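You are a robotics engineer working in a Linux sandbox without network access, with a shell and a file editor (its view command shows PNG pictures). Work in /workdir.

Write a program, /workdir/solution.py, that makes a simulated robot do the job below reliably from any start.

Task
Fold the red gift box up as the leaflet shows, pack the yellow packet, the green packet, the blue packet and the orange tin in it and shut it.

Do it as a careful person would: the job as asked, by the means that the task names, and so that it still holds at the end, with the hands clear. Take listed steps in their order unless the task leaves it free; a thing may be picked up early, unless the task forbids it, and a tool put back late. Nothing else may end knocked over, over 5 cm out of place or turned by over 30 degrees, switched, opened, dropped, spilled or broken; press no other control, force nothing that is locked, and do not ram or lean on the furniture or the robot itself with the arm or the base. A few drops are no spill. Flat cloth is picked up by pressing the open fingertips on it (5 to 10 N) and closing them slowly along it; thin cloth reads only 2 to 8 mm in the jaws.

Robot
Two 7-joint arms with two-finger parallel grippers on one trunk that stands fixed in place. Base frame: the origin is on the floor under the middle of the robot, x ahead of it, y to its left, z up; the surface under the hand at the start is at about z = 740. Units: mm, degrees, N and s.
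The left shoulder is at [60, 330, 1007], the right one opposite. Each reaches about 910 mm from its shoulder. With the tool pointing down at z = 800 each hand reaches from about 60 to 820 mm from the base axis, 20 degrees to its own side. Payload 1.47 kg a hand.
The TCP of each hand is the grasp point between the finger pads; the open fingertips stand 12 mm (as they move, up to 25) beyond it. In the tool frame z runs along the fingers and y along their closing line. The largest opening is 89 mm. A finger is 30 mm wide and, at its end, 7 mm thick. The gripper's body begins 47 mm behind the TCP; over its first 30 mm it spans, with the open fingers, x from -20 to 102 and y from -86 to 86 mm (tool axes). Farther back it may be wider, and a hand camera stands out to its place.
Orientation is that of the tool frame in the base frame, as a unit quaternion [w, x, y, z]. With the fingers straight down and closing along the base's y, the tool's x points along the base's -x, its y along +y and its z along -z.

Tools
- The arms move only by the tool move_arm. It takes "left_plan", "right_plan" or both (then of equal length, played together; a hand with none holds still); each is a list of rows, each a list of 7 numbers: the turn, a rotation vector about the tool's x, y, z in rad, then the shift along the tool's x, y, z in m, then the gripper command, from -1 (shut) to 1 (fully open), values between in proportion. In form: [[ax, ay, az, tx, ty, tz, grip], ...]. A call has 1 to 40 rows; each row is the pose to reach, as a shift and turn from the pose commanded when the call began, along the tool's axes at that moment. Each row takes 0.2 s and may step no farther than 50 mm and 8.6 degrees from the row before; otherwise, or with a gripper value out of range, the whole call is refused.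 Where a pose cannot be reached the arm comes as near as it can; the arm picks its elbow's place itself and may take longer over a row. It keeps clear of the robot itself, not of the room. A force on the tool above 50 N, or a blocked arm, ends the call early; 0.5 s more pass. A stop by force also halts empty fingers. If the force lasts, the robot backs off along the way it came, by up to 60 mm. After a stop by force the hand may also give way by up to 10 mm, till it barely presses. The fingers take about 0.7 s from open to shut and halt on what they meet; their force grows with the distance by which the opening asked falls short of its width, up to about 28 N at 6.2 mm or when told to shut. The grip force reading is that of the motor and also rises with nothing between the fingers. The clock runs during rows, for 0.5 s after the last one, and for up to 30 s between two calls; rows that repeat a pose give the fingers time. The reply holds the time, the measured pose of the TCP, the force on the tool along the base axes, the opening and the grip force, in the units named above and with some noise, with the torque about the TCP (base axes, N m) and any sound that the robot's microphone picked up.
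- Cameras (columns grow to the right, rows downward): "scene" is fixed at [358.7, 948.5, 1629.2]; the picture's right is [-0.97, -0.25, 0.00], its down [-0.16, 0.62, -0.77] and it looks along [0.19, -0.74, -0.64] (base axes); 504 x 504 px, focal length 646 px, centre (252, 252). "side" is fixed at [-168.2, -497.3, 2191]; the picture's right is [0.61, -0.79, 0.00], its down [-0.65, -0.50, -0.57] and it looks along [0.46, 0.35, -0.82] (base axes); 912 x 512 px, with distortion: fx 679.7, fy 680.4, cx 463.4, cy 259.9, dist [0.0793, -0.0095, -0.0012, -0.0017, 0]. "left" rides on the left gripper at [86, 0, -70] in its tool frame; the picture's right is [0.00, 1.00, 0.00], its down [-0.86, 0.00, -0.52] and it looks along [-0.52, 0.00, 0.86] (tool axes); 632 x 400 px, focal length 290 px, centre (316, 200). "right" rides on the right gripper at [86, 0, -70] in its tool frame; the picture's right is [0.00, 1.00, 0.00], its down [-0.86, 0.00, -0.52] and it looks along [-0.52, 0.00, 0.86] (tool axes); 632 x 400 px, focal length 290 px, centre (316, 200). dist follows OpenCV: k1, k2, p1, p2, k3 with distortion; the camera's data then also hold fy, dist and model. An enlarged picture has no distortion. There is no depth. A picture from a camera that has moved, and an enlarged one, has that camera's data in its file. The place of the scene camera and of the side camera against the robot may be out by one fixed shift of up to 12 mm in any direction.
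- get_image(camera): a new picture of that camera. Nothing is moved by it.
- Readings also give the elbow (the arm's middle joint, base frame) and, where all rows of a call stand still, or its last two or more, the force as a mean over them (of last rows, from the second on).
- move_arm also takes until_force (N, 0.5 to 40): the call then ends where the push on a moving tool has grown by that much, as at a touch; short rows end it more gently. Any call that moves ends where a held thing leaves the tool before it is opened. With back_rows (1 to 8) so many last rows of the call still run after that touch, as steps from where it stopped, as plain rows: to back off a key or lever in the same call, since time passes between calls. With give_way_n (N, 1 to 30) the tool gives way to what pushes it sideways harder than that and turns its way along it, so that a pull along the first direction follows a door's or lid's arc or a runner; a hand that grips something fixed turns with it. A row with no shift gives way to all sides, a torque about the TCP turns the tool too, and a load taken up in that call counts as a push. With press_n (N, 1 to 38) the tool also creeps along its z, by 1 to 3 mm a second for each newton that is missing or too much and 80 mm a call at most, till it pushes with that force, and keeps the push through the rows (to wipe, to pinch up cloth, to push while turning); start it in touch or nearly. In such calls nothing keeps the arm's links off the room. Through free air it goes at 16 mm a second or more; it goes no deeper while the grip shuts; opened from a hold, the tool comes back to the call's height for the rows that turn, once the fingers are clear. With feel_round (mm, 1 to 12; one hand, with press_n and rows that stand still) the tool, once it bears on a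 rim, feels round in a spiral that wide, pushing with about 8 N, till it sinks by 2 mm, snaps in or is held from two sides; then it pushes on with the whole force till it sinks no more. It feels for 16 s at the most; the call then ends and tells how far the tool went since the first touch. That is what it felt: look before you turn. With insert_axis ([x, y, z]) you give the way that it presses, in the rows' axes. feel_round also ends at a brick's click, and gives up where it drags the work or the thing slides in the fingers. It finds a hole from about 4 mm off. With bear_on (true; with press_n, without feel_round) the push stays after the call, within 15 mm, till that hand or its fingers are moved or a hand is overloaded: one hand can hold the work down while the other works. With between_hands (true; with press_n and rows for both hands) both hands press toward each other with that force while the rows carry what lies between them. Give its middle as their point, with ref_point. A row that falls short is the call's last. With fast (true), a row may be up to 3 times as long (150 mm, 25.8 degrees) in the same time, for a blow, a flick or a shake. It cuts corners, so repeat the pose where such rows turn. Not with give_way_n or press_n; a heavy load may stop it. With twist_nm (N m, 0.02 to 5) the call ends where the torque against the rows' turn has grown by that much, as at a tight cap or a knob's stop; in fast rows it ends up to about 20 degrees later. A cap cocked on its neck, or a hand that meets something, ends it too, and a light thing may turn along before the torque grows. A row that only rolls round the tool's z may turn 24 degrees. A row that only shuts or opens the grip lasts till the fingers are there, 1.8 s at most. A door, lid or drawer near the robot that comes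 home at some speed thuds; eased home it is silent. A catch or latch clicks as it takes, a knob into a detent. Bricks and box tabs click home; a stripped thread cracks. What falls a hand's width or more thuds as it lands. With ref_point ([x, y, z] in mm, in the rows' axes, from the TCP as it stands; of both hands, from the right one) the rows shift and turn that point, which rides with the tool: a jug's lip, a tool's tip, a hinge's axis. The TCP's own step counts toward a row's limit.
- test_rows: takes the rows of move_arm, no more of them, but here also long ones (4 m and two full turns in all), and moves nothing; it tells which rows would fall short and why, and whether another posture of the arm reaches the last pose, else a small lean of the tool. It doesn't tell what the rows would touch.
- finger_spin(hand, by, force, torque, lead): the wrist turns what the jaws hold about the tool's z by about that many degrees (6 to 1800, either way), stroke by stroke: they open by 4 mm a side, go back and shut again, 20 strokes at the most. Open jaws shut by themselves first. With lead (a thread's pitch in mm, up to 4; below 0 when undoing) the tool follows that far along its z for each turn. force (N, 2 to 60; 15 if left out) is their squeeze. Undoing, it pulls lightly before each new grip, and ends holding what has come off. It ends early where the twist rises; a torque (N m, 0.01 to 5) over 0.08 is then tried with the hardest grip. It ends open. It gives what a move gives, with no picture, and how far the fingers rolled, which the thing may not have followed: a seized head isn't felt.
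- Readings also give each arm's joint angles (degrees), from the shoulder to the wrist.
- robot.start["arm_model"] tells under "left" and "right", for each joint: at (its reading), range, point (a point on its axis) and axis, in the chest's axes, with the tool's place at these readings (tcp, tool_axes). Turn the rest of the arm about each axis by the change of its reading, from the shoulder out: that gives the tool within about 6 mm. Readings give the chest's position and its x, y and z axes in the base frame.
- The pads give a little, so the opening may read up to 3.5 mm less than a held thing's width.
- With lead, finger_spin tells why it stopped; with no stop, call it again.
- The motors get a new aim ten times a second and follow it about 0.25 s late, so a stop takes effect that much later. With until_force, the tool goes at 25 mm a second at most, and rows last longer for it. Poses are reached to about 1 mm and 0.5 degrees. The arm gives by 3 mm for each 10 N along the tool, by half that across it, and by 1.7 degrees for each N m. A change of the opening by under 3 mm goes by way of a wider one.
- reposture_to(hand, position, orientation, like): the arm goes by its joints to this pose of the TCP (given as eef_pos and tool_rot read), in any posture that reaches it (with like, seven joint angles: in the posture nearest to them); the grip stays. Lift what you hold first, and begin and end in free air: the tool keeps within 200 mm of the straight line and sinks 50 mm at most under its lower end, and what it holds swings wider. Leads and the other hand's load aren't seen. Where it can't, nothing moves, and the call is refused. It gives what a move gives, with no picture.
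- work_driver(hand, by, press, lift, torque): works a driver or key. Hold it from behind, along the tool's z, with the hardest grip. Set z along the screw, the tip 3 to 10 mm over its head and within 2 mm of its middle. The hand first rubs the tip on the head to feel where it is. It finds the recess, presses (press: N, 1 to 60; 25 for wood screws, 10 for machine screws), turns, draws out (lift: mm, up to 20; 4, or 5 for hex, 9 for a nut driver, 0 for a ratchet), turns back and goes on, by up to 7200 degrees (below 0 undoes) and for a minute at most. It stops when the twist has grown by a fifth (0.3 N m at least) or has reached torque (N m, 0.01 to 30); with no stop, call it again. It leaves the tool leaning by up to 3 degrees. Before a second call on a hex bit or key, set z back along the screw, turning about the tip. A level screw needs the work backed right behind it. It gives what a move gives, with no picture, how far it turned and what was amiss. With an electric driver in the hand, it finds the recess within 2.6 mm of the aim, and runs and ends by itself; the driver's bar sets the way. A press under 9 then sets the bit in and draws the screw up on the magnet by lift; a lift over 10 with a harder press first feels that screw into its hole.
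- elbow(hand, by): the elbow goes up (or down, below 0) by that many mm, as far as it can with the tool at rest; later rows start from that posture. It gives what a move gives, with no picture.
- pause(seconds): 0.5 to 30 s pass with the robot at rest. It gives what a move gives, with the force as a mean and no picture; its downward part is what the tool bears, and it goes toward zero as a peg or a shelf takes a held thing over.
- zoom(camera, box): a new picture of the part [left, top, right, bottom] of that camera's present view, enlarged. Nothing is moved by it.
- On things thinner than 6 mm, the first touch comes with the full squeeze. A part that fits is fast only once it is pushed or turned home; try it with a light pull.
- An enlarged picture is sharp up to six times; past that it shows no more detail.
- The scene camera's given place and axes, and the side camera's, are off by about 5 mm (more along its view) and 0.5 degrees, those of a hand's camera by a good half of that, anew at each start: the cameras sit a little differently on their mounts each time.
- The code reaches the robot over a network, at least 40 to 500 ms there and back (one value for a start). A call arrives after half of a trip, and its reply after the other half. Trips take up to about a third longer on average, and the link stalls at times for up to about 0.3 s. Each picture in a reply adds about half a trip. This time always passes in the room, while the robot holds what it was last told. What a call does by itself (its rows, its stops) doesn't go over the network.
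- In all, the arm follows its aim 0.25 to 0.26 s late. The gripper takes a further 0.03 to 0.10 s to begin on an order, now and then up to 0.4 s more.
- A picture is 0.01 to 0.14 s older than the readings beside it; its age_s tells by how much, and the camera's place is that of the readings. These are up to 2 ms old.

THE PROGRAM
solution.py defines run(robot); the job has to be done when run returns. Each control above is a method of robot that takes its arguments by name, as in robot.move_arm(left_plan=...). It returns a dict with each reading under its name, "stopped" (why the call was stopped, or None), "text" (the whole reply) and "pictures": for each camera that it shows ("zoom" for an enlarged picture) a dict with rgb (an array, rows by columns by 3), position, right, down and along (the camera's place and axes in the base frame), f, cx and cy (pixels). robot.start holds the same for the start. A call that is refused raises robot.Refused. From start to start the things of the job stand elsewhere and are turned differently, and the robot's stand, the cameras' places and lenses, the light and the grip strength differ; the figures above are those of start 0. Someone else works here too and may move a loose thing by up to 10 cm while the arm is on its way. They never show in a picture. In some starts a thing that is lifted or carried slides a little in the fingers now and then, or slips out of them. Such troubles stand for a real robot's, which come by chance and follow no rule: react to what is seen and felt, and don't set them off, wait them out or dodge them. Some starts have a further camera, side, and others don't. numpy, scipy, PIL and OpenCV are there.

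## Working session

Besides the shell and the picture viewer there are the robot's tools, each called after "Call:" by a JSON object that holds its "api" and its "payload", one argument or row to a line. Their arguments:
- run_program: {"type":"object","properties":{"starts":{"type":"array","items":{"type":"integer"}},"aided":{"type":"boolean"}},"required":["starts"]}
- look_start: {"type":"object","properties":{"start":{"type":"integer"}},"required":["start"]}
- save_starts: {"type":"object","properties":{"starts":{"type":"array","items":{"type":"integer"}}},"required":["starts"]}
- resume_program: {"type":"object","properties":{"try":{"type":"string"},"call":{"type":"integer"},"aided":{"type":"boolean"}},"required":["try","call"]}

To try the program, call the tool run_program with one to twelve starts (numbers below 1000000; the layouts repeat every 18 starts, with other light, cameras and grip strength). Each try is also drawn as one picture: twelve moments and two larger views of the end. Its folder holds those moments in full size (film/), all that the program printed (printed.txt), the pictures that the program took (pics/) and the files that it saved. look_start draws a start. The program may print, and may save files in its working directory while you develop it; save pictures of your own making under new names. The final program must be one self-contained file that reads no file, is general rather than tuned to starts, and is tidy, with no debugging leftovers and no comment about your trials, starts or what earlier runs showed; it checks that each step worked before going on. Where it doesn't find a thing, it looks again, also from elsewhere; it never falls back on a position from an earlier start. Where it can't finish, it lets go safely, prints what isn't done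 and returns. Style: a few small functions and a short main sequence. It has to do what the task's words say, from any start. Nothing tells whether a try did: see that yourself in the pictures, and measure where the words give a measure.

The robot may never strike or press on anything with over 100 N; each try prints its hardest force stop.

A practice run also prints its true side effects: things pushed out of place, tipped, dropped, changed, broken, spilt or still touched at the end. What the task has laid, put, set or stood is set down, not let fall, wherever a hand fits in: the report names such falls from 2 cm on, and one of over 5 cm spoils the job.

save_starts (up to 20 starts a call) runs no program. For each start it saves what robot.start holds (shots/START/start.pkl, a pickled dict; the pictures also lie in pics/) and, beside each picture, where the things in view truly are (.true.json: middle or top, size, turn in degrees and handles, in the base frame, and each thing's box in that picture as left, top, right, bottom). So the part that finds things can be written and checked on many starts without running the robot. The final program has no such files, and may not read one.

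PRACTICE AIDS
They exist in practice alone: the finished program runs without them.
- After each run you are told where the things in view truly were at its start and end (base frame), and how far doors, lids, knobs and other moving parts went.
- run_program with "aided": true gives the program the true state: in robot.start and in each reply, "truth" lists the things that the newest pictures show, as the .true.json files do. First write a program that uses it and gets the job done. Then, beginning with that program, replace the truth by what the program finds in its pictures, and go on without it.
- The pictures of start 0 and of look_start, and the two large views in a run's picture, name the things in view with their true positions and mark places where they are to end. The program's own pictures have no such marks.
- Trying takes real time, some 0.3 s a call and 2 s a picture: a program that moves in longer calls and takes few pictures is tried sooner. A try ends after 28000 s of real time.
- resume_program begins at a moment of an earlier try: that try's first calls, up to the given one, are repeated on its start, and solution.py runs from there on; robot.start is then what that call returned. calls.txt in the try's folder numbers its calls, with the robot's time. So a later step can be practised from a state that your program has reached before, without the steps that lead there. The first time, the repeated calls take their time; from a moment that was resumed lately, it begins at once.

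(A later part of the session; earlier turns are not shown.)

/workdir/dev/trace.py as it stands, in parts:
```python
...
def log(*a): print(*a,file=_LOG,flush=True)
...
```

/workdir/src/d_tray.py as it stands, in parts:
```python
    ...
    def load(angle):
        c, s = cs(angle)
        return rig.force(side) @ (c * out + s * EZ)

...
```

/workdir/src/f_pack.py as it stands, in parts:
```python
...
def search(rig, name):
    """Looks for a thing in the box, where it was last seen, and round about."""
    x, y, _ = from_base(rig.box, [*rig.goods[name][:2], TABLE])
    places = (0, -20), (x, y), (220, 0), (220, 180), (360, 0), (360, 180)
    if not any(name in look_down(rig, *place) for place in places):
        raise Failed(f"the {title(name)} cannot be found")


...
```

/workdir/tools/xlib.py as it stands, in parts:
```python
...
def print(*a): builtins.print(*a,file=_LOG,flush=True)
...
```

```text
truly, at the start (base frame, mm): red gift box middle [374.0, 152.0, 741.0], turned 9.0 degrees; yellow packet middle [258.0, -106.0, 749.0], turned 111.0 degrees; red gift box inside top [374.0, 154.0, 743.0], turned 9.0 degrees; green packet middle [453.0, -87.0, 749.0], turned 20.0 degrees; blue packet middle [640.0, -69.0, 749.0], turned -168.0 degrees; orange tin middle [365.0, -129.0, 749.0], turned -161.0 degrees; herb basket middle [419.0, -275.0, 767.0], turned 90.0 degrees; riser stem middle [534.0, -285.0, 822.0], turned 90.0 degrees; spreader disc middle [314.0, -280.0, 748.0], turned 90.0 degrees; red gift box right side middle [499.0, 173.0, 741.0], turned to 0.0 degrees (shut 90.0, open 0.0); red gift box front wall middle [389.0, 60.0, 741.0], turned to -0.0 degrees (shut 90.0, open 0.0); red gift box right front ear middle [514.0, 79.0, 741.0], turned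 to -0.0 degrees (shut 90.0, open 0.0); red gift box back wall middle [359.0, 245.0, 741.0], turned to -0.0 degrees (shut 90.0, open 0.0); red gift box right back ear middle [483.0, 265.0, 741.0], turned to 0.0 degrees (shut 90.0, open 0.0); red gift box wall top middle [394.0, 32.0, 741.0], turned to -0.0 degrees (shut 90.0, open 0.0); red tea plaque middle [284.0, -390.0, 766.0], turned -90.0 degrees
truly, at the end (base frame, mm): red gift box middle [425.0, 119.0, 741.0], turned -90.0 degrees; yellow packet middle [462.0, 118.0, 752.0], turned 90.0 degrees; red gift box inside top [426.0, 119.0, 743.0], turned -90.0 degrees; green packet middle [427.0, 182.0, 752.0], turned -1.0 degrees; blue packet middle [426.0, 53.0, 752.0], turned 3.0 degrees; orange tin middle [406.0, 117.0, 752.0], turned -172.0 degrees; red gift box left lid wing middle [429.0, 215.0, 772.0], turned to 93.2 degrees (shut 90.0, open 0.0); red gift box right lid wing middle [429.0, 23.0, 772.0], turned to 93.7 degrees (shut 90.0, open 0.0); red gift box left side middle [424.0, 221.0, 766.0], turned to 89.5 degrees (shut 90.0, open 0.0); red gift box right side middle [425.0, 17.0, 766.0], turned to 89.5 degrees (shut 90.0, open 0.0); red gift box left front ear middle [358.0, 191.0, 766.0], turned to 89.6 degrees (shut 90.0, open 0.0); red gift box left back ear middle [490.0, 193.0, 766.0], turned to 89.4 degrees (shut 90.0, open 0.0); red gift box right back ear middle [491.0, 45.0, 766.0], turned to 89.4 degrees (shut 90.0, open 0.0); red gift box right front ear middle [359.0, 46.0, 766.0], turned to 89.6 degrees (shut 90.0, open 0.0); red gift box lid middle [432.0, 119.0, 790.0], turned to 92.7 degrees (shut 90.0, open 0.0); red gift box wall top middle [358.0, 119.0, 791.0], turned to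 88.0 degrees (shut 90.0, open 0.0)
truly, parts that move: red gift box right side turns from 90 (shut) to 0 (open) degrees: 0 at the start, -0.1 to 135.5 on the way, 89.5 at the end; red gift box front wall turns from 90 (shut) to 0 (open) degrees: -0 at the start, -0.2 to 90.5 on the way, 89.4 at the end; red gift box right front ear turns from 90 (shut) to 0 (open) degrees: -0 at the start, -2.2 to 146.3 on the way, 89.6 at the end; red gift box back wall turns from 90 (shut) to 0 (open) degrees: -0 at the start, -1.6 to 72 on the way, 15.5 at the end; red gift box right back ear turns from 90 (shut) to 0 (open) degrees: 0 at the start, -2.2 to 153.6 on the way, 89.4 at the end; red gift box wall top turns from 90 (shut) to 0 (open) degrees: -0 at the start, -0.1 to 97.6 on the way, 88 at the end; red gift box lid turns from 90 (shut) to 0 (open) degrees: -0 at the start, -0.5 to 92.7 on the way, 92.7 at the end; red gift box right lid wing turns from 90 (shut) to 0 (open) degrees: 0 at the start, -0.1 to 160.3 on the way, 93.7 at the end

start 34: the program ran to its end; ended at 864 s after 386 calls; force stops 0; side effects: none; picture: runs/071_start34/film.png
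truly, at the start (base frame, mm): red gift box middle [533.0, 165.0, 741.0], turned -111.0 degrees; yellow packet middle [359.0, -57.0, 749.0], turned 11.0 degrees; red gift box inside top [535.0, 164.0, 743.0], turned -111.0 degrees; green packet middle [448.0, -94.0, 749.0], turned -107.0 degrees; blue packet middle [461.0, -11.0, 749.0], turned -4.0 degrees; orange tin middle [531.0, -103.0, 749.0], turned 101.0 degrees; herb basket middle [469.0, -175.0, 767.0], turned 90.0 degrees; riser stem middle [584.0, -185.0, 822.0], turned 90.0 degrees; spreader disc middle [364.0, -180.0, 748.0], turned 90.0 degrees; red gift box wall top middle [420.0, 208.0, 741.0], turned to -0.0 degrees (shut 90.0, open 0.0); red gift box front wall middle [446.0, 198.0, 741.0], turned to -0.0 degrees (shut 90.0, open 0.0); red gift box inner wall middle [394.0, 218.0, 741.0], turned to -0.0 degrees (shut 90.0, open 0.0); red tea plaque middle [334.0, -290.0, 766.0], turned -90.0 degrees; red gift box right front ear middle [399.0, 81.0, 741.0], turned to -0.0 degrees (shut 90.0, open 0.0); red gift box left front ear middle [490.0, 316.0, 741.0], turned to -0.0 degrees (shut 90.0, open 0.0); red gift box right side middle [488.0, 47.0, 741.0], turned to 0.0 degrees (shut 90.0, open 0.0)
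truly, at the end (base frame, mm): red gift box middle [424.0, 164.0, 741.0], turned -88.0 degrees; yellow packet middle [463.0, 165.0, 752.0], turned -88.0 degrees; red gift box inside top [426.0, 164.0, 743.0], turned -88.0 degrees; green packet middle [424.0, 227.0, 752.0], turned -179.0 degrees; blue packet middle [427.0, 101.0, 752.0], turned 2.0 degrees; orange tin middle [404.0, 164.0, 752.0], turned 22.0 degrees; red gift box left lid wing middle [426.0, 261.0, 772.0], turned to 90.6 degrees (shut 90.0, open 0.0); red gift box right lid wing middle [431.0, 69.0, 772.0], turned to 94.4 degrees (shut 90.0, open 0.0); red gift box left side middle [421.0, 266.0, 766.0], turned to 89.5 degrees (shut 90.0, open 0.0); red gift box right side middle [427.0, 62.0, 766.0], turned to 89.5 degrees (shut 90.0, open 0.0); red gift box left back ear middle [488.0, 240.0, 766.0], turned to 89.4 degrees (shut 90.0, open 0.0); red gift box left front ear middle [356.0, 235.0, 766.0], turned to 89.6 degrees (shut 90.0, open 0.0); red gift box right back ear middle [492.0, 92.0, 766.0], turned to 89.4 degrees (shut 90.0, open 0.0); red gift box right front ear middle [361.0, 90.0, 766.0], turned to 89.6 degrees (shut 90.0, open 0.0); red gift box lid middle [431.0, 164.0, 790.0], turned to 92.7 degrees (shut 90.0, open 0.0); red gift box wall top middle [358.0, 162.0, 791.0], turned to 83.0 degrees (shut 90.0, open 0.0)
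truly, parts that move: red gift box wall top turns from 90 (shut) to 0 (open) degrees: -0 at the start, -0.1 to 92.6 on the way, 83 at the end; red gift box front wall turns from 90 (shut) to 0 (open) degrees: -0 at the start, -0.1 to 90.8 on the way, 89.5 at the end; red gift box inner wall turns from 90 (shut) to 0 (open) degrees: -0 at the start, -0 to 124.1 on the way, 96.1 at the end; red gift box right front ear turns from 90 (shut) to 0 (open) degrees: -0 at the start, -0.3 to 145.2 on the way, 89.6 at the end; red gift box left front ear turns from 90 (shut) to 0 (open) degrees: -0 at the start, -0.7 to 148.1 on the way, 89.6 at the end; red gift box right side turns from 90 (shut) to 0 (open) degrees: 0 at the start, 0 to 134.3 on the way, 89.5 at the end; red gift box left side turns from 90 (shut) to 0 (open) degrees: 0 at the start, -0.1 to 134.5 on the way, 89.5 at the end; red gift box left back ear turns from 90 (shut) to 0 (open) degrees: 0 at the start, -0.7 to 150.7 on the way, 89.4 at the end

start 35: the program ran to its end; ended at 897 s after 412 calls; force stops 0; side effects: none; picture: runs/071_start35/film.png
truly, at the start (base frame, mm): red gift box middle [489.0, 142.0, 741.0], turned 28.0 degrees; yellow packet middle [603.0, -162.0, 749.0], turned -1.0 degrees; red gift box inside top [489.0, 143.0, 743.0], turned 28.0 degrees; green packet middle [494.0, -134.0, 749.0], turned -122.0 degrees; blue packet middle [739.0, -23.0, 749.0], turned 71.0 degrees; orange tin middle [700.0, -130.0, 749.0], turned 161.0 degrees; herb basket middle [519.0, -275.0, 767.0], turned 90.0 degrees; riser stem middle [634.0, -285.0, 822.0], turned 90.0 degrees; spreader disc middle [414.0, -280.0, 748.0], turned 90.0 degrees; red gift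 box back wall middle [445.0, 224.0, 741.0], turned to -0.0 degrees (shut 90.0, open 0.0); red tea plaque middle [384.0, -390.0, 766.0], turned -90.0 degrees; red gift box left back ear middle [334.0, 164.0, 741.0], turned to 0.0 degrees (shut 90.0, open 0.0); red gift box lid middle [403.0, 302.0, 741.0], turned to -0.0 degrees (shut 90.0, open 0.0); red gift box left lid wing middle [300.0, 250.0, 741.0], turned to 0.0 degrees (shut 90.0, open 0.0); red gift box left side middle [378.0, 82.0, 741.0], turned to 0.0 degrees (shut 90.0, open 0.0); brass gourd urn middle [536.0, -481.0, 814.0], turned -90.0 degrees
truly, at the end (base frame, mm): red gift box middle [425.0, 119.0, 741.0], turned -89.0 degrees; yellow packet middle [464.0, 119.0, 752.0], turned -89.0 degrees; red gift box inside top [426.0, 119.0, 743.0], turned -89.0 degrees; green packet middle [425.0, 180.0, 752.0], turned -179.0 degrees; blue packet middle [428.0, 59.0, 752.0], turned 1.0 degrees; orange tin middle [404.0, 118.0, 752.0], turned 10.0 degrees; red gift box left lid wing middle [428.0, 215.0, 772.0], turned to 91.8 degrees (shut 90.0, open 0.0); red gift box right lid wing middle [430.0, 23.0, 772.0], turned to 91.9 degrees (shut 90.0, open 0.0); red gift box left side middle [424.0, 221.0, 766.0], turned to 89.5 degrees (shut 90.0, open 0.0); red gift box right side middle [426.0, 17.0, 766.0], turned to 89.5 degrees (shut 90.0, open 0.0); red gift box left back ear middle [490.0, 194.0, 766.0], turned to 89.4 degrees (shut 90.0, open 0.0); red gift box right front ear middle [360.0, 46.0, 766.0], turned to 89.6 degrees (shut 90.0, open 0.0); red gift box left front ear middle [358.0, 191.0, 766.0], turned to 89.6 degrees (shut 90.0, open 0.0); red gift box right back ear middle [491.0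, 45.0, 766.0], turned to 89.4 degrees (shut 90.0, open 0.0); red gift box lid middle [432.0, 119.0, 791.0], turned to 92.4 degrees (shut 90.0, open 0.0); red gift box wall top middle [359.0, 118.0, 791.0], turned to 87.6 degrees (shut 90.0, open 0.0)
truly, parts that move: red gift box back wall turns from 90 (shut) to 0 (open) degrees: -0 at the start, -1.6 to 70.8 on the way, 16.3 at the end; red gift box left back ear turns from 90 (shut) to 0 (open) degrees: 0 at the start, -1.9 to 153.5 on the way, 89.4 at the end; red gift box lid turns from 90 (shut) to 0 (open) degrees: -0 at the start, -0.5 to 92.5 on the way, 92.4 at the end; red gift box left lid wing turns from 90 (shut) to 0 (open) degrees: 0 at the start, -0.1 to 157.8 on the way, 91.8 at the end; red gift box left side turns from 90 (shut) to 0 (open) degrees: 0 at the start, 0 to 135.3 on the way, 89.5 at the end; red gift box lid flap turns from 90 (shut) to 0 (open) degrees: 0 at the start, 0 to 134.8 on the way, 87.2 at the end; red gift box left front ear turns from 90 (shut) to 0 (open) degrees: -0 at the start, -1.9 to 147.3 on the way, 89.6 at the end; red gift box right lid wing turns from 90 (shut) to 0 (open) degrees: 0 at the start, -0.1 to 158 on the way, 91.9 at the end
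```

```bash
cd /workdir && tools/lk 071 'FAIL|END|!!' 150
```

```text
== 071_start20
!! #148 bear_down:664<press_ridge heard: click, click
END 
== 071_start23
!! #139 bear_down:664<press_ridge heard: click, click
!! #332 carry:1259<put_in stopped in row 18 (right hand): the held thing left the tool; the commanded pose is now the measured one
END 
== 071_start25
!! #133 bear_down:664<press_ridge heard: click, click
!! #304 look_down:1204<<genexpr> stopped in row 1 (right hand): the held thing left the tool; the commanded pose is now the measured one
END 
== 071_start26
!! #131 bear_down:664<press_ridge heard: click, click
END 
== 071_start27
!! #130 bear_down:664<press_ridge heard: click, click
END 
== 071_start28
!! #141 bear_down:664<press_ridge heard: click, click
!! #346 carry:1259<put_in stopped in row 14 (right hand): the held thing left the tool; the commanded pose is now the measured one
END 
== 071_start29
!! #123 bear_down:664<press_ridge heard: click, click
END 
== 071_start31
!! #132 squeeze_walls:814<lock_front stopped in row 4 (right hand): the held thing left the tool; the commanded pose is now the measured one
!! #142 bear_down:664<press_ridge heard: click, click
END 
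== 071_start32
!! #172 bear_down:664<press_ridge heard: click, click
END 
== 071_start33
!! #154 press_ridge:827<seat_tabs heard: click, click
!! #342 carry:1259<put_in stopped in row 22 (right hand): the held thing left the tool; the commanded pose is now the measured one
END 
== 071_start34
!! #144 bear_down:664<press_ridge heard: click, click
END 
== 071_start35
!! #164 bear_down:664<press_ridge heard: click, click
END 
```

```bash
cd /workdir && NOBOX=1 tools/seg 071_start25 285 312 190; echo; for s in 9 10 11 13 15; do echo == $s; grep -E 'roll_front|squeeze|press_ridge|seat_tabs|lock_front' runs/069_start$s/log.txt | grep -oE '#[0-9]+ t[0-9]+ [a-z_]+|WT=[0-9]+|IW=[0-9]+|click' | tr '\n' ' ' | cut -c1-900; echo; tail -1 runs/069_start$s/log.txt; done
```

```text
#285 pick_up:1238 r(180 -91 3)F(0 -1 -0)g69  box  
#286 carry:1259 r(180 1 80)F(1 -0 0)g69  box  
LOOK #287 put_in:1280 at (416 130 -89) q=0.86 err  | 
#288 carry:1259 r(0 37 79)F(0 0 -0)g69  box  
#289 set_down:1264 r(-1 39 4)F(-1 1 -1)g69  box  touch
#290 set_down:1267 r(-1 38 3)F(0 0 0)g77  box  
#291 set_down:1268 r(0 36 76)F(0 0 -0)g77  box  
#292 look_down:1204 r(1 36 149)F(1 -1 -1)g77  box  
#293 look_down:1205 r(1 36 149)F(0 -0 -0)g89  box  
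GOODS #295 look_down:1206 y(-2 39) g(217 48)
PLAN green tip(0.0 0.0 2.0) w70 lean0 yaw51 open18 slot(-63, 1, 270) yaw90 strain 0 0
#297 pick_up:1225 r(216 47 75)F(1 0 0)g89  box  
GOODS #298 pick_up:1226 g(216 47) b(259 144)
#299 pick_up:1235 r(218 47 27)F(1 -0 0)g89  box  
#300 pick_up:1236 r(218 43 0)F(1 -0 -1)g89  box  
#301 pick_up:1237 r(217 44 1)F(-1 -0 -0)g70  box  
#302 pick_up:1238 r(216 45 4)F(1 0 -0)g70  box  
#303 carry:1259 r(190 0 76)F(0 -0 -1)g58  box  
!! #304 look_down:1204 stopped in row 1 (right hand): the held thing left the tool; the commanded pose is now the measured one
#305 look_down:1204 r(192 -2 149)F(0 -1 -0)g58  box  
#306 look_down:1205 r(191 -1 149)F(0 -1 -0)g88  box  
GOODS #308 look_down:1206 y(-0 39) g(197 9)
PLAN green tip(0.0 0.0 2.0) w70 lean0 yaw83 open18 slot(-63, 1, 270) yaw90 strain 0 0
#310 pick_up:1225 r(198 10 75)F(-0 -1 -0)g88  box  
GOODS #311 pick_up:1226 g(197 10) b(262 145)
#312 pick_up:1235 r(195 11 27)F(0 1 0)g88  box  

== 9
#106 t271 hold_floor #107 t273 hold_floor #111 t278 hold_floor #112 t283 prise #113 t285 prise #114 t287 prise #115 t289 prise WT=4 IW=4 #116 t293 prise WT=27 IW=52 #117 t295 prise WT=10 IW=23 #118 t296 roll_front #119 t299 roll_front #120 t304 roll_front WT=21 IW=40 #121 t306 roll_front WT=19 IW=93 #122 t308 squeeze_walls WT=22 IW=104 #123 t310 squeeze_walls WT=30 IW=111 #124 t313 squeeze_walls WT=45 IW=122 #125 t315 squeeze_walls WT=58 #126 t317 ease WT=53 #127 t318 ease WT=55 #128 t320 press_ridge #129 t323 press_ridge IW=121 #130 t325 press_ridge WT=57 #131 t327 bear_down WT=60 click click #132 t329 bear_down WT=83 IW=98 #133 t330 bear_down #134 t332 ease #135 t334 ease #136 t336 lock_front WT=86 IW=93 #137 t337 press_ridge #138 t341 press_ridge #139 t343 press_ridge WT=88 #140 t345 bear_down WT=90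 IW=91 #141 t346 bear_down WT=92 IW=89 #142 t348 bear_down #143 t350 lock_front IW=87 #

END LFE=90 LS=90 WT=83 LBE=89 RS=90 RFE=90 RBE=89 LLW=91 L=92 RLW=94
== 10
#113 t271 hold_floor #114 t272 hold_floor #118 t277 hold_floor #119 t281 prise #120 t284 prise #121 t285 prise #122 t286 prise #123 t288 prise WT=4 IW=4 #124 t291 prise WT=25 IW=45 #125 t294 prise WT=8 IW=18 #126 t295 roll_front #127 t297 roll_front #128 t302 roll_front WT=20 IW=35 #129 t304 roll_front IW=92 #130 t306 squeeze_walls IW=103 #131 t307 squeeze_walls WT=28 IW=109 #132 t310 squeeze_walls WT=40 IW=117 #133 t312 squeeze_walls WT=58 IW=122 #134 t313 ease WT=54 #135 t314 ease WT=56 #136 t316 press_ridge #137 t319 press_ridge WT=58 IW=120 #138 t321 press_ridge #139 t323 bear_down WT=62 IW=118 click click #140 t324 bear_down WT=81 IW=99 #141 t326 bear_down WT=83 IW=97 #142 t327 ease #143 t328 ease #144 t329 lock_front WT=87 IW=92 #145 t331 press_ridge #146 t334 press_ridge WT=88 #147 t336 press_ridge #148 t337 bear_down WT=90 IW=91 #149 t339 bear_down WT=91 IW=89 #150 t340 bear_down

END LFE=90 LS=90 LBE=89 WT=83 RFE=90 LLW=91 L=93 RS=90 RBE=89 RLW=93
== 11
#97 t233 hold_floor #98 t234 hold_floor #102 t239 hold_floor #103 t243 prise #104 t246 prise #105 t248 prise #106 t250 prise WT=5 IW=4 #107 t253 prise WT=53 IW=18 #108 t255 prise WT=22 IW=4 #109 t257 roll_front #110 t260 roll_front #111 t264 roll_front WT=43 IW=12 #112 t267 roll_front WT=98 IW=27 #113 t269 squeeze_walls IW=51 #114 t270 squeeze_walls WT=79 IW=89 #115 t272 squeeze_walls WT=71 IW=109 #116 t274 ease WT=76 IW=104 #117 t275 ease #118 t277 press_ridge #119 t280 press_ridge #120 t282 press_ridge click click #121 t284 bear_down WT=80 IW=100 #122 t285 bear_down WT=84 IW=97 #123 t287 bear_down WT=85 #124 t288 ease IW=94 #125 t289 ease WT=87 #126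 t291 lock_front WT=89 IW=90 #127 t292 press_ridge #128 t296 press_ridge #129 t298 press_ridge #130 t300 bear_down WT=91 IW=88 #131 t302 bear_down WT=93 IW=86 #132 t303 bear_down #133 t306 lock_front #139 t314 let_go WT=94 IW=85 

END RBE=89 LFE=90 RS=90 LS=90 WT=88 RFE=90 LBE=89 LLW=94 L=92 RLW=89
== 13
#107 t262 hold_floor #108 t264 hold_floor #112 t268 hold_floor #113 t273 prise #114 t275 prise #115 t277 prise #116 t279 prise WT=5 IW=4 #117 t282 prise WT=53 IW=19 #118 t285 prise WT=22 IW=4 #119 t286 roll_front #120 t290 roll_front #121 t294 roll_front WT=43 IW=12 #122 t297 roll_front WT=98 IW=28 #123 t299 squeeze_walls IW=53 #124 t301 squeeze_walls WT=82 IW=85 #125 t303 squeeze_walls WT=77 IW=92 #126 t305 squeeze_walls IW=94 #127 t307 squeeze_walls WT=70 IW=110 #128 t309 ease WT=77 IW=104 #129 t310 ease #130 t312 press_ridge #131 t316 press_ridge #132 t318 press_ridge WT=80 IW=101 click click #133 t319 bear_down #134 t321 bear_down WT=88 IW=93 #135 t323 bear_down #136 t325 ease #137 t326 ease #138 t328 lock_front WT=90 IW=90 #139 t329 press_ridge #140 t333 press_ridge #141 t335 press_ridge #142 t336 bear_down WT=91 IW=88 #143 t338 bear_down WT=93 IW=86 #144 t340 bear_down #145 t342 lo

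END LFE=90 LS=90 LBE=89 RFE=90 RS=90 WT=88 RBE=89 LLW=92 RLW=93 L=93
== 15
#132 t310 hold_floor #133 t312 hold_floor #137 t316 hold_floor #138 t319 prise #139 t322 prise #140 t323 prise #141 t325 prise IW=4 WT=4 #142 t328 prise IW=41 WT=30 #143 t330 prise IW=15 WT=10 #144 t331 roll_front #145 t334 roll_front #146 t338 roll_front IW=29 WT=23 #147 t340 roll_front IW=90 WT=19 #148 t342 squeeze_walls IW=102 #149 t344 squeeze_walls IW=110 WT=32 #150 t347 squeeze_walls IW=116 WT=48 #151 t348 squeeze_walls IW=121 WT=58 #152 t350 ease WT=53 #153 t351 ease WT=55 #154 t352 press_ridge #155 t355 press_ridge WT=57 #156 t357 press_ridge #157 t358 bear_down IW=119 WT=60 click click #158 t360 bear_down IW=97 WT=84 #159 t361 bear_down #160 t362 ease #161 t363 ease IW=95 WT=86 #162 t365 lock_front IW=92 WT=88 #163 t366 press_ridge #164 t370 press_ridge #165 t371 press_ridge #166 t373 bear_down WT=90 #167 t374 bear_down IW=89 WT=92 #168 t376 bear_down #169 t378 lock_front IW=87 

END RBE=89 L=92 RLW=93 RS=90 WT=83 RFE=90 LLW=90 LBE=89 LS=90 LFE=90
```

```bash
cd /workdir && for s in 9 10 13 15 16; do echo == $s; awk '/click/{f=1} f' runs/069_start$s/log.txt | grep -E 'WT=|IW=' | grep -v '^LOOK' | sed -E 's/^ *(#[0-9]+) t[0-9]+ ([a-z_]+):[0-9]+[^ ]*/\1 \2/' | grep -oE '^#[0-9]+ [a-z_]+|WT=[0-9]+|IW=[0-9]+' | tr '\n' ' ' | cut -c1-1200; echo; done
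```

```text
== 9
#132 bear_down WT=83 IW=98 #136 lock_front WT=86 IW=93 #139 press_ridge WT=88 #140 bear_down WT=90 IW=91 #141 bear_down WT=92 IW=89 #143 lock_front IW=87 #160 back_out WT=90 #176 back_out WT=89 #195 back_out WT=87 #204 grip_wall IW=94 #211 back_out WT=86 #257 grip_wall IW=95 #269 back_out WT=83 WT=83 

== 10
#140 bear_down WT=81 IW=99 #141 bear_down WT=83 IW=97 #144 lock_front WT=87 IW=92 #146 press_ridge WT=88 #148 bear_down WT=90 IW=91 #149 bear_down WT=91 IW=89 #151 lock_front IW=87 #160 slide IW=88 #168 back_out WT=91 #184 back_out WT=89 #203 back_out WT=87 #212 grip_wall IW=93 #219 back_out WT=86 #265 grip_wall IW=95 #277 back_out WT=83 WT=83 

== 13
#134 bear_down WT=88 IW=93 #138 lock_front WT=90 IW=90 #142 bear_down WT=91 IW=88 #143 bear_down WT=93 IW=86 #145 lock_front WT=94 IW=85 #162 back_out WT=93 WT=88 

== 15
#158 bear_down IW=97 WT=84 #161 ease IW=95 WT=86 #162 lock_front IW=92 WT=88 #166 bear_down WT=90 #167 bear_down IW=89 WT=92 #169 lock_front IW=87 #177 grip_wall IW=89 #185 back_out WT=90 #194 grip_wall IW=91 #201 back_out WT=88 #210 grip_wall IW=93 #220 back_out WT=86 #229 grip_wall IW=94 #236 back_out WT=85 #282 grip_wall IW=96 #294 back_out WT=83 WT=83 

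== 16
#241 bear_down IW=97 WT=84 #245 lock_front IW=94 WT=87 #249 bear_down IW=91 WT=90 #251 bear_down IW=88 WT=92 #269 back_out WT=90 #278 grip_wall IW=90 #285 back_out WT=89 #304 back_out WT=87 #313 grip_wall IW=93 #320 back_out WT=86 #366 grip_wall IW=95 #378 back_out WT=84 WT=84 
```

```bash
cd /workdir && cat > tools/health.py <<'E'
import sys,glob,re
for d in sorted(sum((glob.glob(f'/workdir/runs/{r}_start*') for r in sys.argv[1:]),[]),key=lambda d:int(d.split('start')[-1])):
    L=open(d+'/log.txt').read().split('\n')
    looks=[l for l in L if l.startswith('LOOK')]
    n=lambda p:sum(bool(re.search(p,l)) for l in looks)
    qs=[(float(re.search(r'q=([\d.]+)',l)[1]),l.split()[1],l.split()[3] if 'at (' in l else l.split()[2]) for l in looks]
    F=[(sum(int(v)**2 for v in m)**.5,l.split()[0],l.split()[2].split(':')[0]) for l in L if l.startswith('  #') for m in re.findall(r'F\((-?\d+) (-?\d+) (-?\d+)\)',l)]
    fm=max(F); wing=[re.findall(r'(\d+)/',l) for l in looks if ' wings ' in l]
    lid=[re.search(r'\[(.*)\]',l) for l in looks if ' lid q' in l]
    print(d.split('/')[-1][4:],'sq',n('square_blank'),'side',n('let_go.*<fold_side'),'ear',n('let_go.*<fold_front_ear'),'lock',n('let_go.*<lock_front'),'bear',n('let_go.*<fold_back_ear'),'back',n('let_go.*<raise_back'),'wings',' '.join('/'.join(w) for w in wing),'flap',n('let_go.*<fold_flap'),'plans',sum(l.startswith('PLAN') for l in L),'lid',*[m and '+'.join(m[1].split()[3:]) for m in lid],'minq',*min(qs)[::2],'F%.0f'%fm[0],fm[2])
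E
python tools/health.py 070 071
```

```text
start18 sq 2 side 2 ear 2 lock 1 bear 2 back 1 wings 9/11 10/93 90/94 flap 1 plans 5 lid 87.4+91.8 minq 0.76 let_go:685<fold_wings F39 bear_down
start19 sq 2 side 2 ear 2 lock 1 bear 2 back 1 wings 91/94 flap 1 plans 5 lid 85.5+105.6 minq 0.87 put_in:1280<pack F38 lock_front
start20 sq 4 side 2 ear 2 lock 1 bear 2 back 1 wings 89/91 flap 1 plans 4 lid 87.3+92. minq 0.91 fold_flap:1042<fold_lid F39 bear_down
start21 sq 2 side 2 ear 2 lock 1 bear 2 back 1 wings 91/93 flap 1 plans 4 lid 86.6+105.3 minq 0.89 fold_wings:1014<fold_lid F38 bear_down
start22 sq 3 side 2 ear 2 lock 1 bear 2 back 1 wings 92/91 flap 1 plans 6 lid 46.7+133. 87.6+107.3 minq 0.6 lid F41 shut_lid
start23 sq 3 side 2 ear 2 lock 1 bear 2 back 1 wings 90/93 flap 1 plans 6 lid 85.6+106.1 minq 0.89 let_go:685<fold_flap F38 press_ridge
start24 sq 2 side 2 ear 2 lock 1 bear 2 back 1 wings 90/91 flap 1 plans 4 lid 87.6+91.8 minq 0.89 hold_floor:675<fold_front_ear F38 ease
start25 sq 2 side 2 ear 2 lock 1 bear 2 back 1 wings 90/91 flap 1 plans 7 lid 87.7+117.1 minq 0.84 put_in:1280<pack F39 bear_down
start26 sq 2 side 2 ear 2 lock 1 bear 2 back 1 wings 93/92 flap 1 plans 4 lid 86.9+102.1 minq 0.83 fold_wings:1014<fold_lid F39 bear_down
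start27 sq 2 side 2 ear 2 lock 1 bear 2 back 1 wings 142/92 flap 1 plans 4 lid 86.3+93.1 minq 0.86 wings F40 press_ridge
start28 sq 3 side 2 ear 2 lock 1 bear 2 back 1 wings 91/94 flap 1 plans 5 lid 84.3+128.6 minq 0.88 fold_flap:1042<fold_lid F38 ease
start29 sq 1 side 2 ear 2 lock 1 bear 2 back 1 wings 88/90 flap 1 plans 4 lid 85.+129.1 minq 0.87 put_in:1280<pack F39 bear_down
start30 sq 3 side 2 ear 2 lock 1 bear 2 back 1 wings 90/94 flap 1 plans 4 lid 86.5+92.6 minq 0.92 put_in:1280<pack F38 bear_down
start31 sq 3 side 2 ear 2 lock 1 bear 2 back 1 wings 89/92 flap 1 plans 4 lid 86.3+93.2 minq 0.9 fold_flap:1042<fold_lid F39 bear_down
start32 sq 7 side 2 ear 2 lock 1 bear 2 back 1 wings 89/93 flap 1 plans 4 lid 86.3+93.6 minq 0.76 hold_floor:675<fold_front_ear F37 bear_down
start33 sq 5 side 2 ear 2 lock 1 bear 2 back 1 wings 92/93 flap 1 plans 5 lid 86.6+93. minq 0.82 hold_floor:675<lock_front F40 bear_down
start34 sq 3 side 2 ear 2 lock 1 bear 2 back 1 wings 90/93 flap 1 plans 4 lid 87.3+91.9 minq 0.89 fold_flap:1042<fold_lid F39 lock_front
start35 sq 6 side 2 ear 2 lock 1 bear 2 back 1 wings 91/92 flap 1 plans 5 lid 86.6+121.8 minq 0.87 lid F38 ease
```

```bash
cd /workdir && grep -E 'square_blank' runs/071_start32/log.txt | grep LOOK | cut -c1-100; echo; grep -E 'square_blank' runs/071_start35/log.txt | grep LOOK | cut -c1-100; echo; grep -nE 'LOOK|pinch_lid' runs/070_start18/log.txt | awk '/raise_back/{f=1} /fold_flap/{f=0} f' | sed -E 's/^[0-9]+: *//; s/ box *$//' | cut -c1-130
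```

```text
LOOK #16 t30 square_blank:636<run at (549 95 52) q=0.97 err  | 
LOOK #24 t52 square_blank:636<run at (459 106 23) q=0.96 err  | 
LOOK #32 t75 square_blank:636<run at (390 88 -3) q=0.93 err  | 
LOOK #40 t98 square_blank:636<run at (363 73 -31) q=0.96 err  | 
LOOK #48 t122 square_blank:636<run at (372 70 -64) q=0.97 err  | 
LOOK #56 t148 square_blank:636<run at (459 97 -87) q=0.98 err  | 
LOOK #64 t173 square_blank:636<run at (471 94 -89) q=0.98 err  | 

LOOK #16 t29 square_blank:636<run at (490 141 28) q=0.96 err  | 
LOOK #24 t52 square_blank:636<run at (448 107 -2) q=0.94 err  | 
LOOK #32 t75 square_blank:636<run at (423 94 -31) q=0.96 err  | 
LOOK #40 t99 square_blank:636<run at (432 105 -67) q=0.97 err  | 
LOOK #48 t123 square_blank:636<run at (511 148 -87) q=0.97 err  | 
LOOK #56 t149 square_blank:636<run at (523 156 -90) q=0.99 err  | 

LOOK #190 t416 raise_back:953<fold_lid at (422 115 -90) q=0.97 err  | 
LOOK #206 t452 let_go:685<raise_back at (420 115 -90) q=0.95 err  back wall=45/-99 lid=12/-99 lid flap=4/-99 | 
LOOK #209 t459 fold_wings:1014<fold_lid at (421 114 -90) q=0.91 err  back wall=44/-99 lid=12/-99 | 
#210 t462 pinch_lid:979<fold_wings l(-181 1 201)F(0 -0 0)g56 
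#212 t467 pinch_lid:980<fold_wings l(-42 163 125)F(0 -0 -0)g56 
#213 t469 pinch_lid:981<fold_wings l(-41 132 142)F(-0 -0 -0)g2 
LOOK #219 t477 sweep_wing:992<fold_wings at (420 116 -90) q=0.98 err  back wall=69/-99 lid=22/-99 | 
#227 t502 pinch_lid:979<fold_wings r(187 78 158)F(-1 1 -0)g56 
#229 t510 pinch_lid:980<fold_wings r(41 85 155)F(0 -1 -0)g56 
#230 t513 pinch_lid:981<fold_wings r(41 84 154)F(-0 -0 0)g3 
LOOK #235 t518 sweep_wing:992<fold_wings at (421 115 -90) q=0.84 err  back wall=71/-99 lid=19/-99 | 
#243 t542 pinch_lid:979<fold_wings l(-186 77 157)F(0 -0 -1)g56 
#245 t550 pinch_lid:980<fold_wings l(-41 84 154)F(0 -0 3)g56 
#246 t552 pinch_lid:981<fold_wings l(-42 84 154)F(0 -0 -0)g3 
LOOK #256 t565 let_go:685<fold_wings at (422 114 -89) q=0.76 err  back wall=44/-99 lid=15/-99 lid flap=5/-99 | 
LOOK #259 wings q=0.95 9/-99 11/-99
LOOK #263 t587 fold_wings:1014<fold_lid at (422 113 -88) q=0.92 err  back wall=42/-99 lid=15/-99 | 
#264 t591 pinch_lid:979<fold_wings l(-181 1 201)F(0 1 -1)g56 r(23 -66 25)F(1 -1 3)g9 
#266 t595 pinch_lid:980<fold_wings l(-41 163 126)F(-0 0 0)g56 
#267 t597 pinch_lid:981<fold_wings l(-41 132 143)F(-1 0 -1)g3 
LOOK #273 t606 sweep_wing:992<fold_wings at (422 118 -89) q=0.98 err  back wall=66/-99 lid=26/-99 | 
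#281 t632 pinch_lid:979<fold_wings r(187 77 159)F(-0 -0 0)g56 
#283 t640 pinch_lid:980<fold_wings r(43 84 154)F(0 -0 1)g56 
#284 t642 pinch_lid:981<fold_wings r(42 83 154)F(-0 -1 -1)g3 
LOOK #289 t648 sweep_wing:992<fold_wings at (422 115 -89) q=0.90 err  back wall=69/-99 lid=22/-99 | 
#297 t672 pinch_lid:979<fold_wings l(-187 77 158)F(-1 0 -0)g56 
#299 t680 pinch_lid:980<fold_wings l(-44 83 155)F(-0 0 0)g56 
#300 t682 pinch_lid:981<fold_wings l(-43 83 155)F(-2 -1 1)g2 
LOOK #310 t694 let_go:685<fold_wings at (421 112 -88) q=0.86 err  back wall=45/-99 lid=14/-99 lid flap=4/-99 | 
LOOK #313 wings q=0.95 10/-99 93/-99
LOOK #317 t717 fold_wings:1014<fold_lid at (421 114 -88) q=0.89 err  back wall=44/-99 lid=13/-99 | 
#318 t720 pinch_lid:979<fold_wings l(-179 0 201)F(-0 -0 -0)g56 
#320 t725 pinch_lid:980<fold_wings l(-43 164 127)F(-0 -1 -0)g56 
#321 t727 pinch_lid:981<fold_wings l(-42 132 142)F(1 -1 -1)g3 
#325 t732 pinch_lid:979<fold_wings r(66 -67 82)F(-0 -0 0)g56 
#327 t738 pinch_lid:980<fold_wings r(43 84 154)F(0 1 -1)g56 
#328 t740 pinch_lid:981<fold_wings r(42 84 154)F(-0 1 0)g3 
LOOK #333 t745 sweep_wing:992<fold_wings at (422 113 -88) q=0.93 err  back wall=68/-99 lid=23/-99 | 
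#341 t769 pinch_lid:979<fold_wings l(-187 78 158)F(-0 1 1)g56 
#343 t778 pinch_lid:980<fold_wings l(-42 83 155)F(-0 0 -0)g56 
#344 t780 pinch_lid:981<fold_wings l(-43 84 154)F(1 0 -0)g3 
LOOK #354 t793 let_go:685<fold_wings at (419 113 -87) q=0.92 err  back wall=46/-99 lid=14/-99 lid flap=-2/-99 | 
LOOK #357 wings q=0.92 90/-99 94/-99
```

```bash
cd /workdir && awk '/shut_lid/{f=1} f' runs/070_start22/log.txt | sed -E 's/^ *//; s/ box *$//' | cut -c1-130
```

```text
#375 t836 shut_lid:1091<again r(180 0 201)F(-0 0 -1)g0 
#377 t843 shut_lid:1092<again r(47 -73 60)F(1 -1 2)g0 
#378 t845 shut_lid:1093<again r(45 -72 50)F(1 -0 0)g0  box  touch
#379 t846 shut_lid:1094<again r(43 -72 49)F(3 -2 17)g0 
#380 t848 shut_lid:1095<again l(-180 -1 200)F(-0 0 1)g0 r(43 -72 49)F(3 -2 17)g0 
#382 t852 shut_lid:1096<again l(-48 251 51)F(-1 1 0)g0 r(43 -72 49)F(3 -2 18)g0 
#383 t859 shut_lid:1097<again l(-53 -12 116)F(-1 2 1)g0 r(43 -72 49)F(2 -2 17)g0 
#384 t862 shut_lid:1100<again r(42 -74 51)F(3 -5 19)g0 
#385 t865 shut_lid:1101<again l(-53 -11 110)F(4 11 39)g0 r(42 -76 51)F(5 -9 17)g0 
#386 t867 shut_lid:1103<again l(-53 35 152)F(-0 1 -0)g0 r(41 -75 51)F(3 -6 17)g0 
#387 t869 shut_lid:1104<again l(-53 33 230)F(0 -1 0)g0 r(41 -75 51)F(2 -6 17)g0 
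#388 t870 shut_lid:1111<again r(46 -76 110)F(-1 -0 1)g0 
#390 t872 park:468<measure_lid r(45 -75 120)F(-0 0 0)g0 
LOOK #394 lid q=0.60 [454.6 212.6 -88.7  46.7 133. ] None None
LOOK #397 t891 let_go:685<measure_lid at (452 213 -89) q=0.92 err  back wall=46/-99 lid=32/-99 lid flap=78/-99 | 
#399 t900 shut_lid:1092<again r(46 -73 58)F(-0 -1 -0)g0 
#400 t902 shut_lid:1093<again r(45 -72 49)F(0 -1 1)g0  box  touch
#401 t904 shut_lid:1094<again r(44 -72 49)F(3 0 17)g0 
#403 t908 shut_lid:1096<again l(-48 155 144)F(0 1 -0)g0 r(44 -72 49)F(5 -2 17)g0 
#404 t912 shut_lid:1097<again l(-49 -16 113)F(0 1 1)g0 r(44 -72 49)F(3 -1 17)g0 
#405 t915 shut_lid:1100<again r(43 -73 51)F(4 -3 16)g0 
#406 t918 shut_lid:1101<again l(-51 -31 81)F(-0 1 1)g0 r(43 -73 51)F(3 -2 15)g0 
#407 t920 shut_lid:1106<again r(46 -74 92)F(-0 -0 1)g0 
#408 t923 shut_lid:1107<again l(-49 -35 50)F(-0 0 3)g0 
#410 t928 shut_lid:1109<again l(-50 -35 61)F(0 -0 1)g0 
#411 t930 shut_lid:1110<again l(-49 -87 149)F(1 -0 0)g0 
#412 t931 shut_lid:1111<again r(46 -74 110)F(0 1 0)g0 
#414 t933 park:468<measure_lid r(44 -75 119)F(0 -0 -0)g0 
LOOK #418 lid q=0.87 [454.7 213.6 -88.9  87.6 107.3] None None
END 
```

```bash
cd /workdir && NOBOX=1 tools/seg 070_start18 213 245 150; echo; NOBOX=1 tools/seg 070_start18 273 297 150; ls runs/070_start18/pics | tr '\n' ' ' | cut -c1-1500
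```

```text
#213 pinch_lid:981 l(-41 132 142)F(-0 -0 -0)g2  box  
#214 fold_wings:1017 l(-42 83 155)F(-0 -0 -0)g2  box  
#215 back_out:882 r(23 -66 24)F(0 -1 0)g36  box  
#216 back_out:884 r(63 -65 80)F(1 -0 -1)g36  box  
#217 park:468 r(63 -65 120)F(-0 0 0)g36  box  
LOOK #219 sweep_wing:992 at (420 116 -90) q=0.98 err  back wall=69/-99 lid=22/-99 | 
#220 sweep_wing:995 r(182 1 200)F(-0 0 0)g0  box  
#222 sweep_wing:996 r(130 112 119)F(0 0 1)g0  box  
#223 sweep_wing:997 l(-49 84 154)F(-16 -2 2)g8 r(82 75 116)F(17 1 -1)g0  box  
#225 sweep_wing:999 r(147 67 117)F(1 0 0)g0  box  
#226 sweep_wing:1000 r(187 77 159)F(-0 1 -0)g0  box  
#227 pinch_lid:979 r(187 78 158)F(-1 1 -0)g56  box  
#229 pinch_lid:980 r(41 85 155)F(0 -1 -0)g56  box  
#230 pinch_lid:981 r(41 84 154)F(-0 -0 0)g3  box  
#231 back_out:882 l(-38 84 154)F(1 1 -1)g44  box  
#232 back_out:884 l(-44 84 189)F(-0 -0 0)g44  box  
#233 fold_wings:1027 l(-154 83 190)F(0 -0 -0)g44  box  
LOOK #235 sweep_wing:992 at (421 115 -90) q=0.84 err  back wall=71/-99 lid=19/-99 | 
#236 sweep_wing:995 l(-181 0 200)F(-0 -0 -0)g0  box  
#238 sweep_wing:996 l(-129 110 118)F(0 -1 0)g0  box  
#239 sweep_wing:997 l(-81 70 118)F(-15 2 -3)g0 r(51 86 153)F(15 -2 2)g10  box  
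#241 sweep_wing:999 l(-147 66 116)F(1 1 0)g0  box  
#242 sweep_wing:1000 l(-186 76 156)F(-0 -1 -1)g0  box  
#243 pinch_lid:979 l(-186 77 157)F(0 -0 -1)g56  box  
#245 pinch_lid:980 l(-41 84 154)F(0 -0 3)g56  box  

LOOK #273 sweep_wing:992 at (422 118 -89) q=0.98 err  back wall=66/-99 lid=26/-99 | 
#274 sweep_wing:995 r(184 -0 200)F(0 -1 0)g0  box  
#276 sweep_wing:996 r(131 110 119)F(0 -1 -0)g0  box  
#277 sweep_wing:997 l(-43 86 156)F(-4 3 1)g3 r(73 68 116)F(4 -2 0)g0  box  
#279 sweep_wing:999 r(147 67 120)F(-1 1 -1)g0  box  
#280 sweep_wing:1000 r(186 77 159)F(0 0 0)g0  box  
#281 pinch_lid:979 r(187 77 159)F(-0 -0 0)g56  box  
#283 pinch_lid:980 r(43 84 154)F(0 -0 1)g56  box  
#284 pinch_lid:981 r(42 83 154)F(-0 -1 -1)g3  box  
#285 back_out:882 l(-38 83 156)F(-1 -0 -2)g44  box  
#286 back_out:884 l(-45 80 188)F(-1 0 -0)g44  box  
#287 fold_wings:1027 l(-154 81 189)F(-0 -0 0)g44  box  
LOOK #289 sweep_wing:992 at (422 115 -89) q=0.90 err  back wall=69/-99 lid=22/-99 | 
#290 sweep_wing:995 l(-183 1 201)F(1 1 -0)g0  box  
#292 sweep_wing:996 l(-132 109 117)F(-0 -0 -1)g0  box  
#293 sweep_wing:997 l(-81 71 117)F(-16 1 -1)g0 r(50 86 153)F(16 -2 2)g9  box  
#295 sweep_wing:999 l(-147 67 117)F(1 0 -0)g0  box  
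#296 sweep_wing:1000 l(-187 77 157)F(1 1 1)g0  box  
#297 pinch_lid:979 l(-187 77 158)F(-1 0 -0)g56  box  
000_left.json 000_left.png 000_right.json 000_right.png 000_scene.json 000_scene.png 000_side.json 000_side.png 003_left.json 003_left.png 004_right.json 004_right.png 009_left.json 009_left.png 010_right.json 010_right.png 014_left.json 014_left.png 015_right.json 015_right.png 019_left.json 019_left.png 020_right.json 020_right.png 030_left.json 030_left.png 031_right.json 031_right.png 039_left.json 039_left.png 059_left.json 059_left.png 060_right.json 060_right.png 067_right.json 067_right.png 086_left.json 086_left.png 087_right.json 087_right.png 094_left.json 094_left.png 108_left.json 108_left.png 109_right.json 109_right.png 116_right.json 116_right.png 130_left.json 130_left.png 131_right.json 131_right.png 137_right.json 137_right.png 182_left.json 182_left.png 183_right.json 183_right.png 189_left.json 189_left.png 202_left.json 202_left.png 203_right.json 203_right.png 206_right.json 206_right.png 219_left.json 219_left.png 220_right.json 220_right.png 223_left.json 223_left.png 240_left.json 240_left.png 241_right.json 241_right.png 244_left.json 244_left.png 255_right.json 255_right.png 272_left.json 272_left.png 294_left.json 294_left.png 295_right.json 295_right.png 298_left.json 298_left.png 303_left.json 303_left.png 313_right.json 313_right.png 330_left.json 330_left.png 352_left.json 352_left.png 353_right.json 353_right.png 356_left.json 356_left.png 360_left.json 360_left.png 377_left.json 377_left.png 398_left.json 398_left.png 399_right.json 399_righ
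```

```bash
cd /workdir && ls tools dev; cat tools/res* 2>/dev/null | head -30; sed -n '205,214p' runs/070_start18/calls.txt | cut -c1-140
```

```text
dev:
cal.py
cal2.py
survey.py
t1.py
t2.py
trace.py
x1.py

tools:
_a.py
build.sh
edit.py
gall.py
gtest.py
health.py
layouts.py
lg
lk
lock
maps.py
mk.sh
mont.py
names.py
plantest.py
prog.py
reach.py
seegoods.py
seelook.py
seg
state.py
steps.py
sv.py
u.py
xlib.py
205 452.2 s get_image
206 452.6 s get_image
207 457.2 s move_arm
208 458.9 s move_arm
209 459.1 s get_image
210 462.1 s move_arm
211 464.1 s reposture_to
212 467.0 s move_arm
213 469.0 s move_arm
214 470.6 s move_arm
```

```bash
cd /workdir && cat tools/mk.sh tools/state.py; cat dev/x1.py | head -30; python - <<'E'
import pickle
for s in (18,19,24):
    st=pickle.load(open(f'/workdir/runs/070_start{s}/state.pkl','rb'))[0]
    print(s,[ (k,st[k]['who']) for k in st if 'let_go' in st[k]['who'] or 'look' in st[k]['who']][18:24])
E
```

```text
#!/bin/sh
cat /workdir/tools/xlib.py /workdir/tools/steps.py "$1" > /workdir/solution.py
# state.py RUNDIR CALL -> dev/state.py (the Rig's state after that call)
import sys,pickle,glob,base64,zlib
st,mount,camera,table=pickle.load(open(glob.glob('/workdir/runs/'+sys.argv[1])[0]+'/state.pkl','rb')); n=int(sys.argv[2])
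print('next:',st[n]['who']); open('/workdir/dev/state.py','w').write('_STATE=%r\n'%base64.b64encode(zlib.compress(pickle.dumps((st[n],mount,camera,table,n)))))

def zoom(rig,cam,P,half):
    p=rig.robot.get_image(camera=cam)['pictures'][cam]; d=to_base(rig.box,P)-p['position']; z=d@p['along']
    u,v=p['cx']+p['f']*(d@p['right'])/z,p['cy']+p['f']*(d@p['down'])/z
    rig.call('zoom',camera=cam,box=[int(u-half),int(v-half),int(u+half),int(v+half)])
def run(robot):
    rig=Rig(robot); rig.box=np.array([469.3,153,-90.2]); _N[0]=121
    rig.aim={h:rig.measured(h) for h in HAND}; rig.opening={LEFT:0,RIGHT:55}
    def rolling(front, ridge, inner, back, gap=None, slack=0, outside=5.5):
        rot = tool(RIGHT, 270, 0, back)
        jaw = jaw_axis(rot, EY)
        pad = np.array([25, *front_strip(front, ridge, inner, 34, outside)]) - 3.5 * jaw + 3.5 * rot.apply(EZ)
        gap = (pad[1] + 70.5) / jaw[1] + slack if gap is None else gap
        return Way(pad - jaw * gap / 2, rot, gap)
    rig.go(RIGHT,STAY)
    for ps in (((84, 38, 38, -20, 21), (84, 46, 45, -20, 19)), ((84, 53, 52, -20, 15), (85, 58, 56, -20, 9)),((87, 64, 61, -17, 1), (89, 71, 67, -14, 0))):
        rig.go(RIGHT, *[rolling(*pose, slack=slack) for *pose, slack in ps], speed=40)
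    r=tool(RIGHT,270)
    def low(y,z,gap=None): g=y+70.5; return Way((25,y-g/2,z),r,g)
    rig.go(RIGHT, low(-39,17), low(-40,6), speed=30); log('low',_angles(rig,True))
    rig.go(RIGHT, Way((25,-61,6),r,0), STAY,STAY,speed=20); log('closed',_angles(rig,True),rig.reading['right_gripper_force'])
    for y in (-65,-69,-73,-77):
        if rig.gap(RIGHT)<14: break
        rig.go(RIGHT, Way((25,y,7)), STAY,speed=15); log('pull',_angles(rig,True))
    if rig.gap(RIGHT)<14:
        press_ridge(rig, {LEFT: 72}, 22, 36)
18 [(64, 'park:468<let_go'), (65, 'park:471<let_go'), (66, 'view:219<look'), (67, 'view:219<look'), (73, 'view:219<look'), (81, 'park:468<let_go')]
19 [(64, 'park:468<let_go'), (65, 'park:471<let_go'), (66, 'view:219<look'), (67, 'view:219<look'), (73, 'view:219<look'), (81, 'park:468<let_go')]
24 [(64, 'park:468<let_go'), (65, 'park:471<let_go'), (66, 'view:219<look'), (67, 'view:219<look'), (73, 'view:219<look'), (81, 'park:468<let_go')]
```

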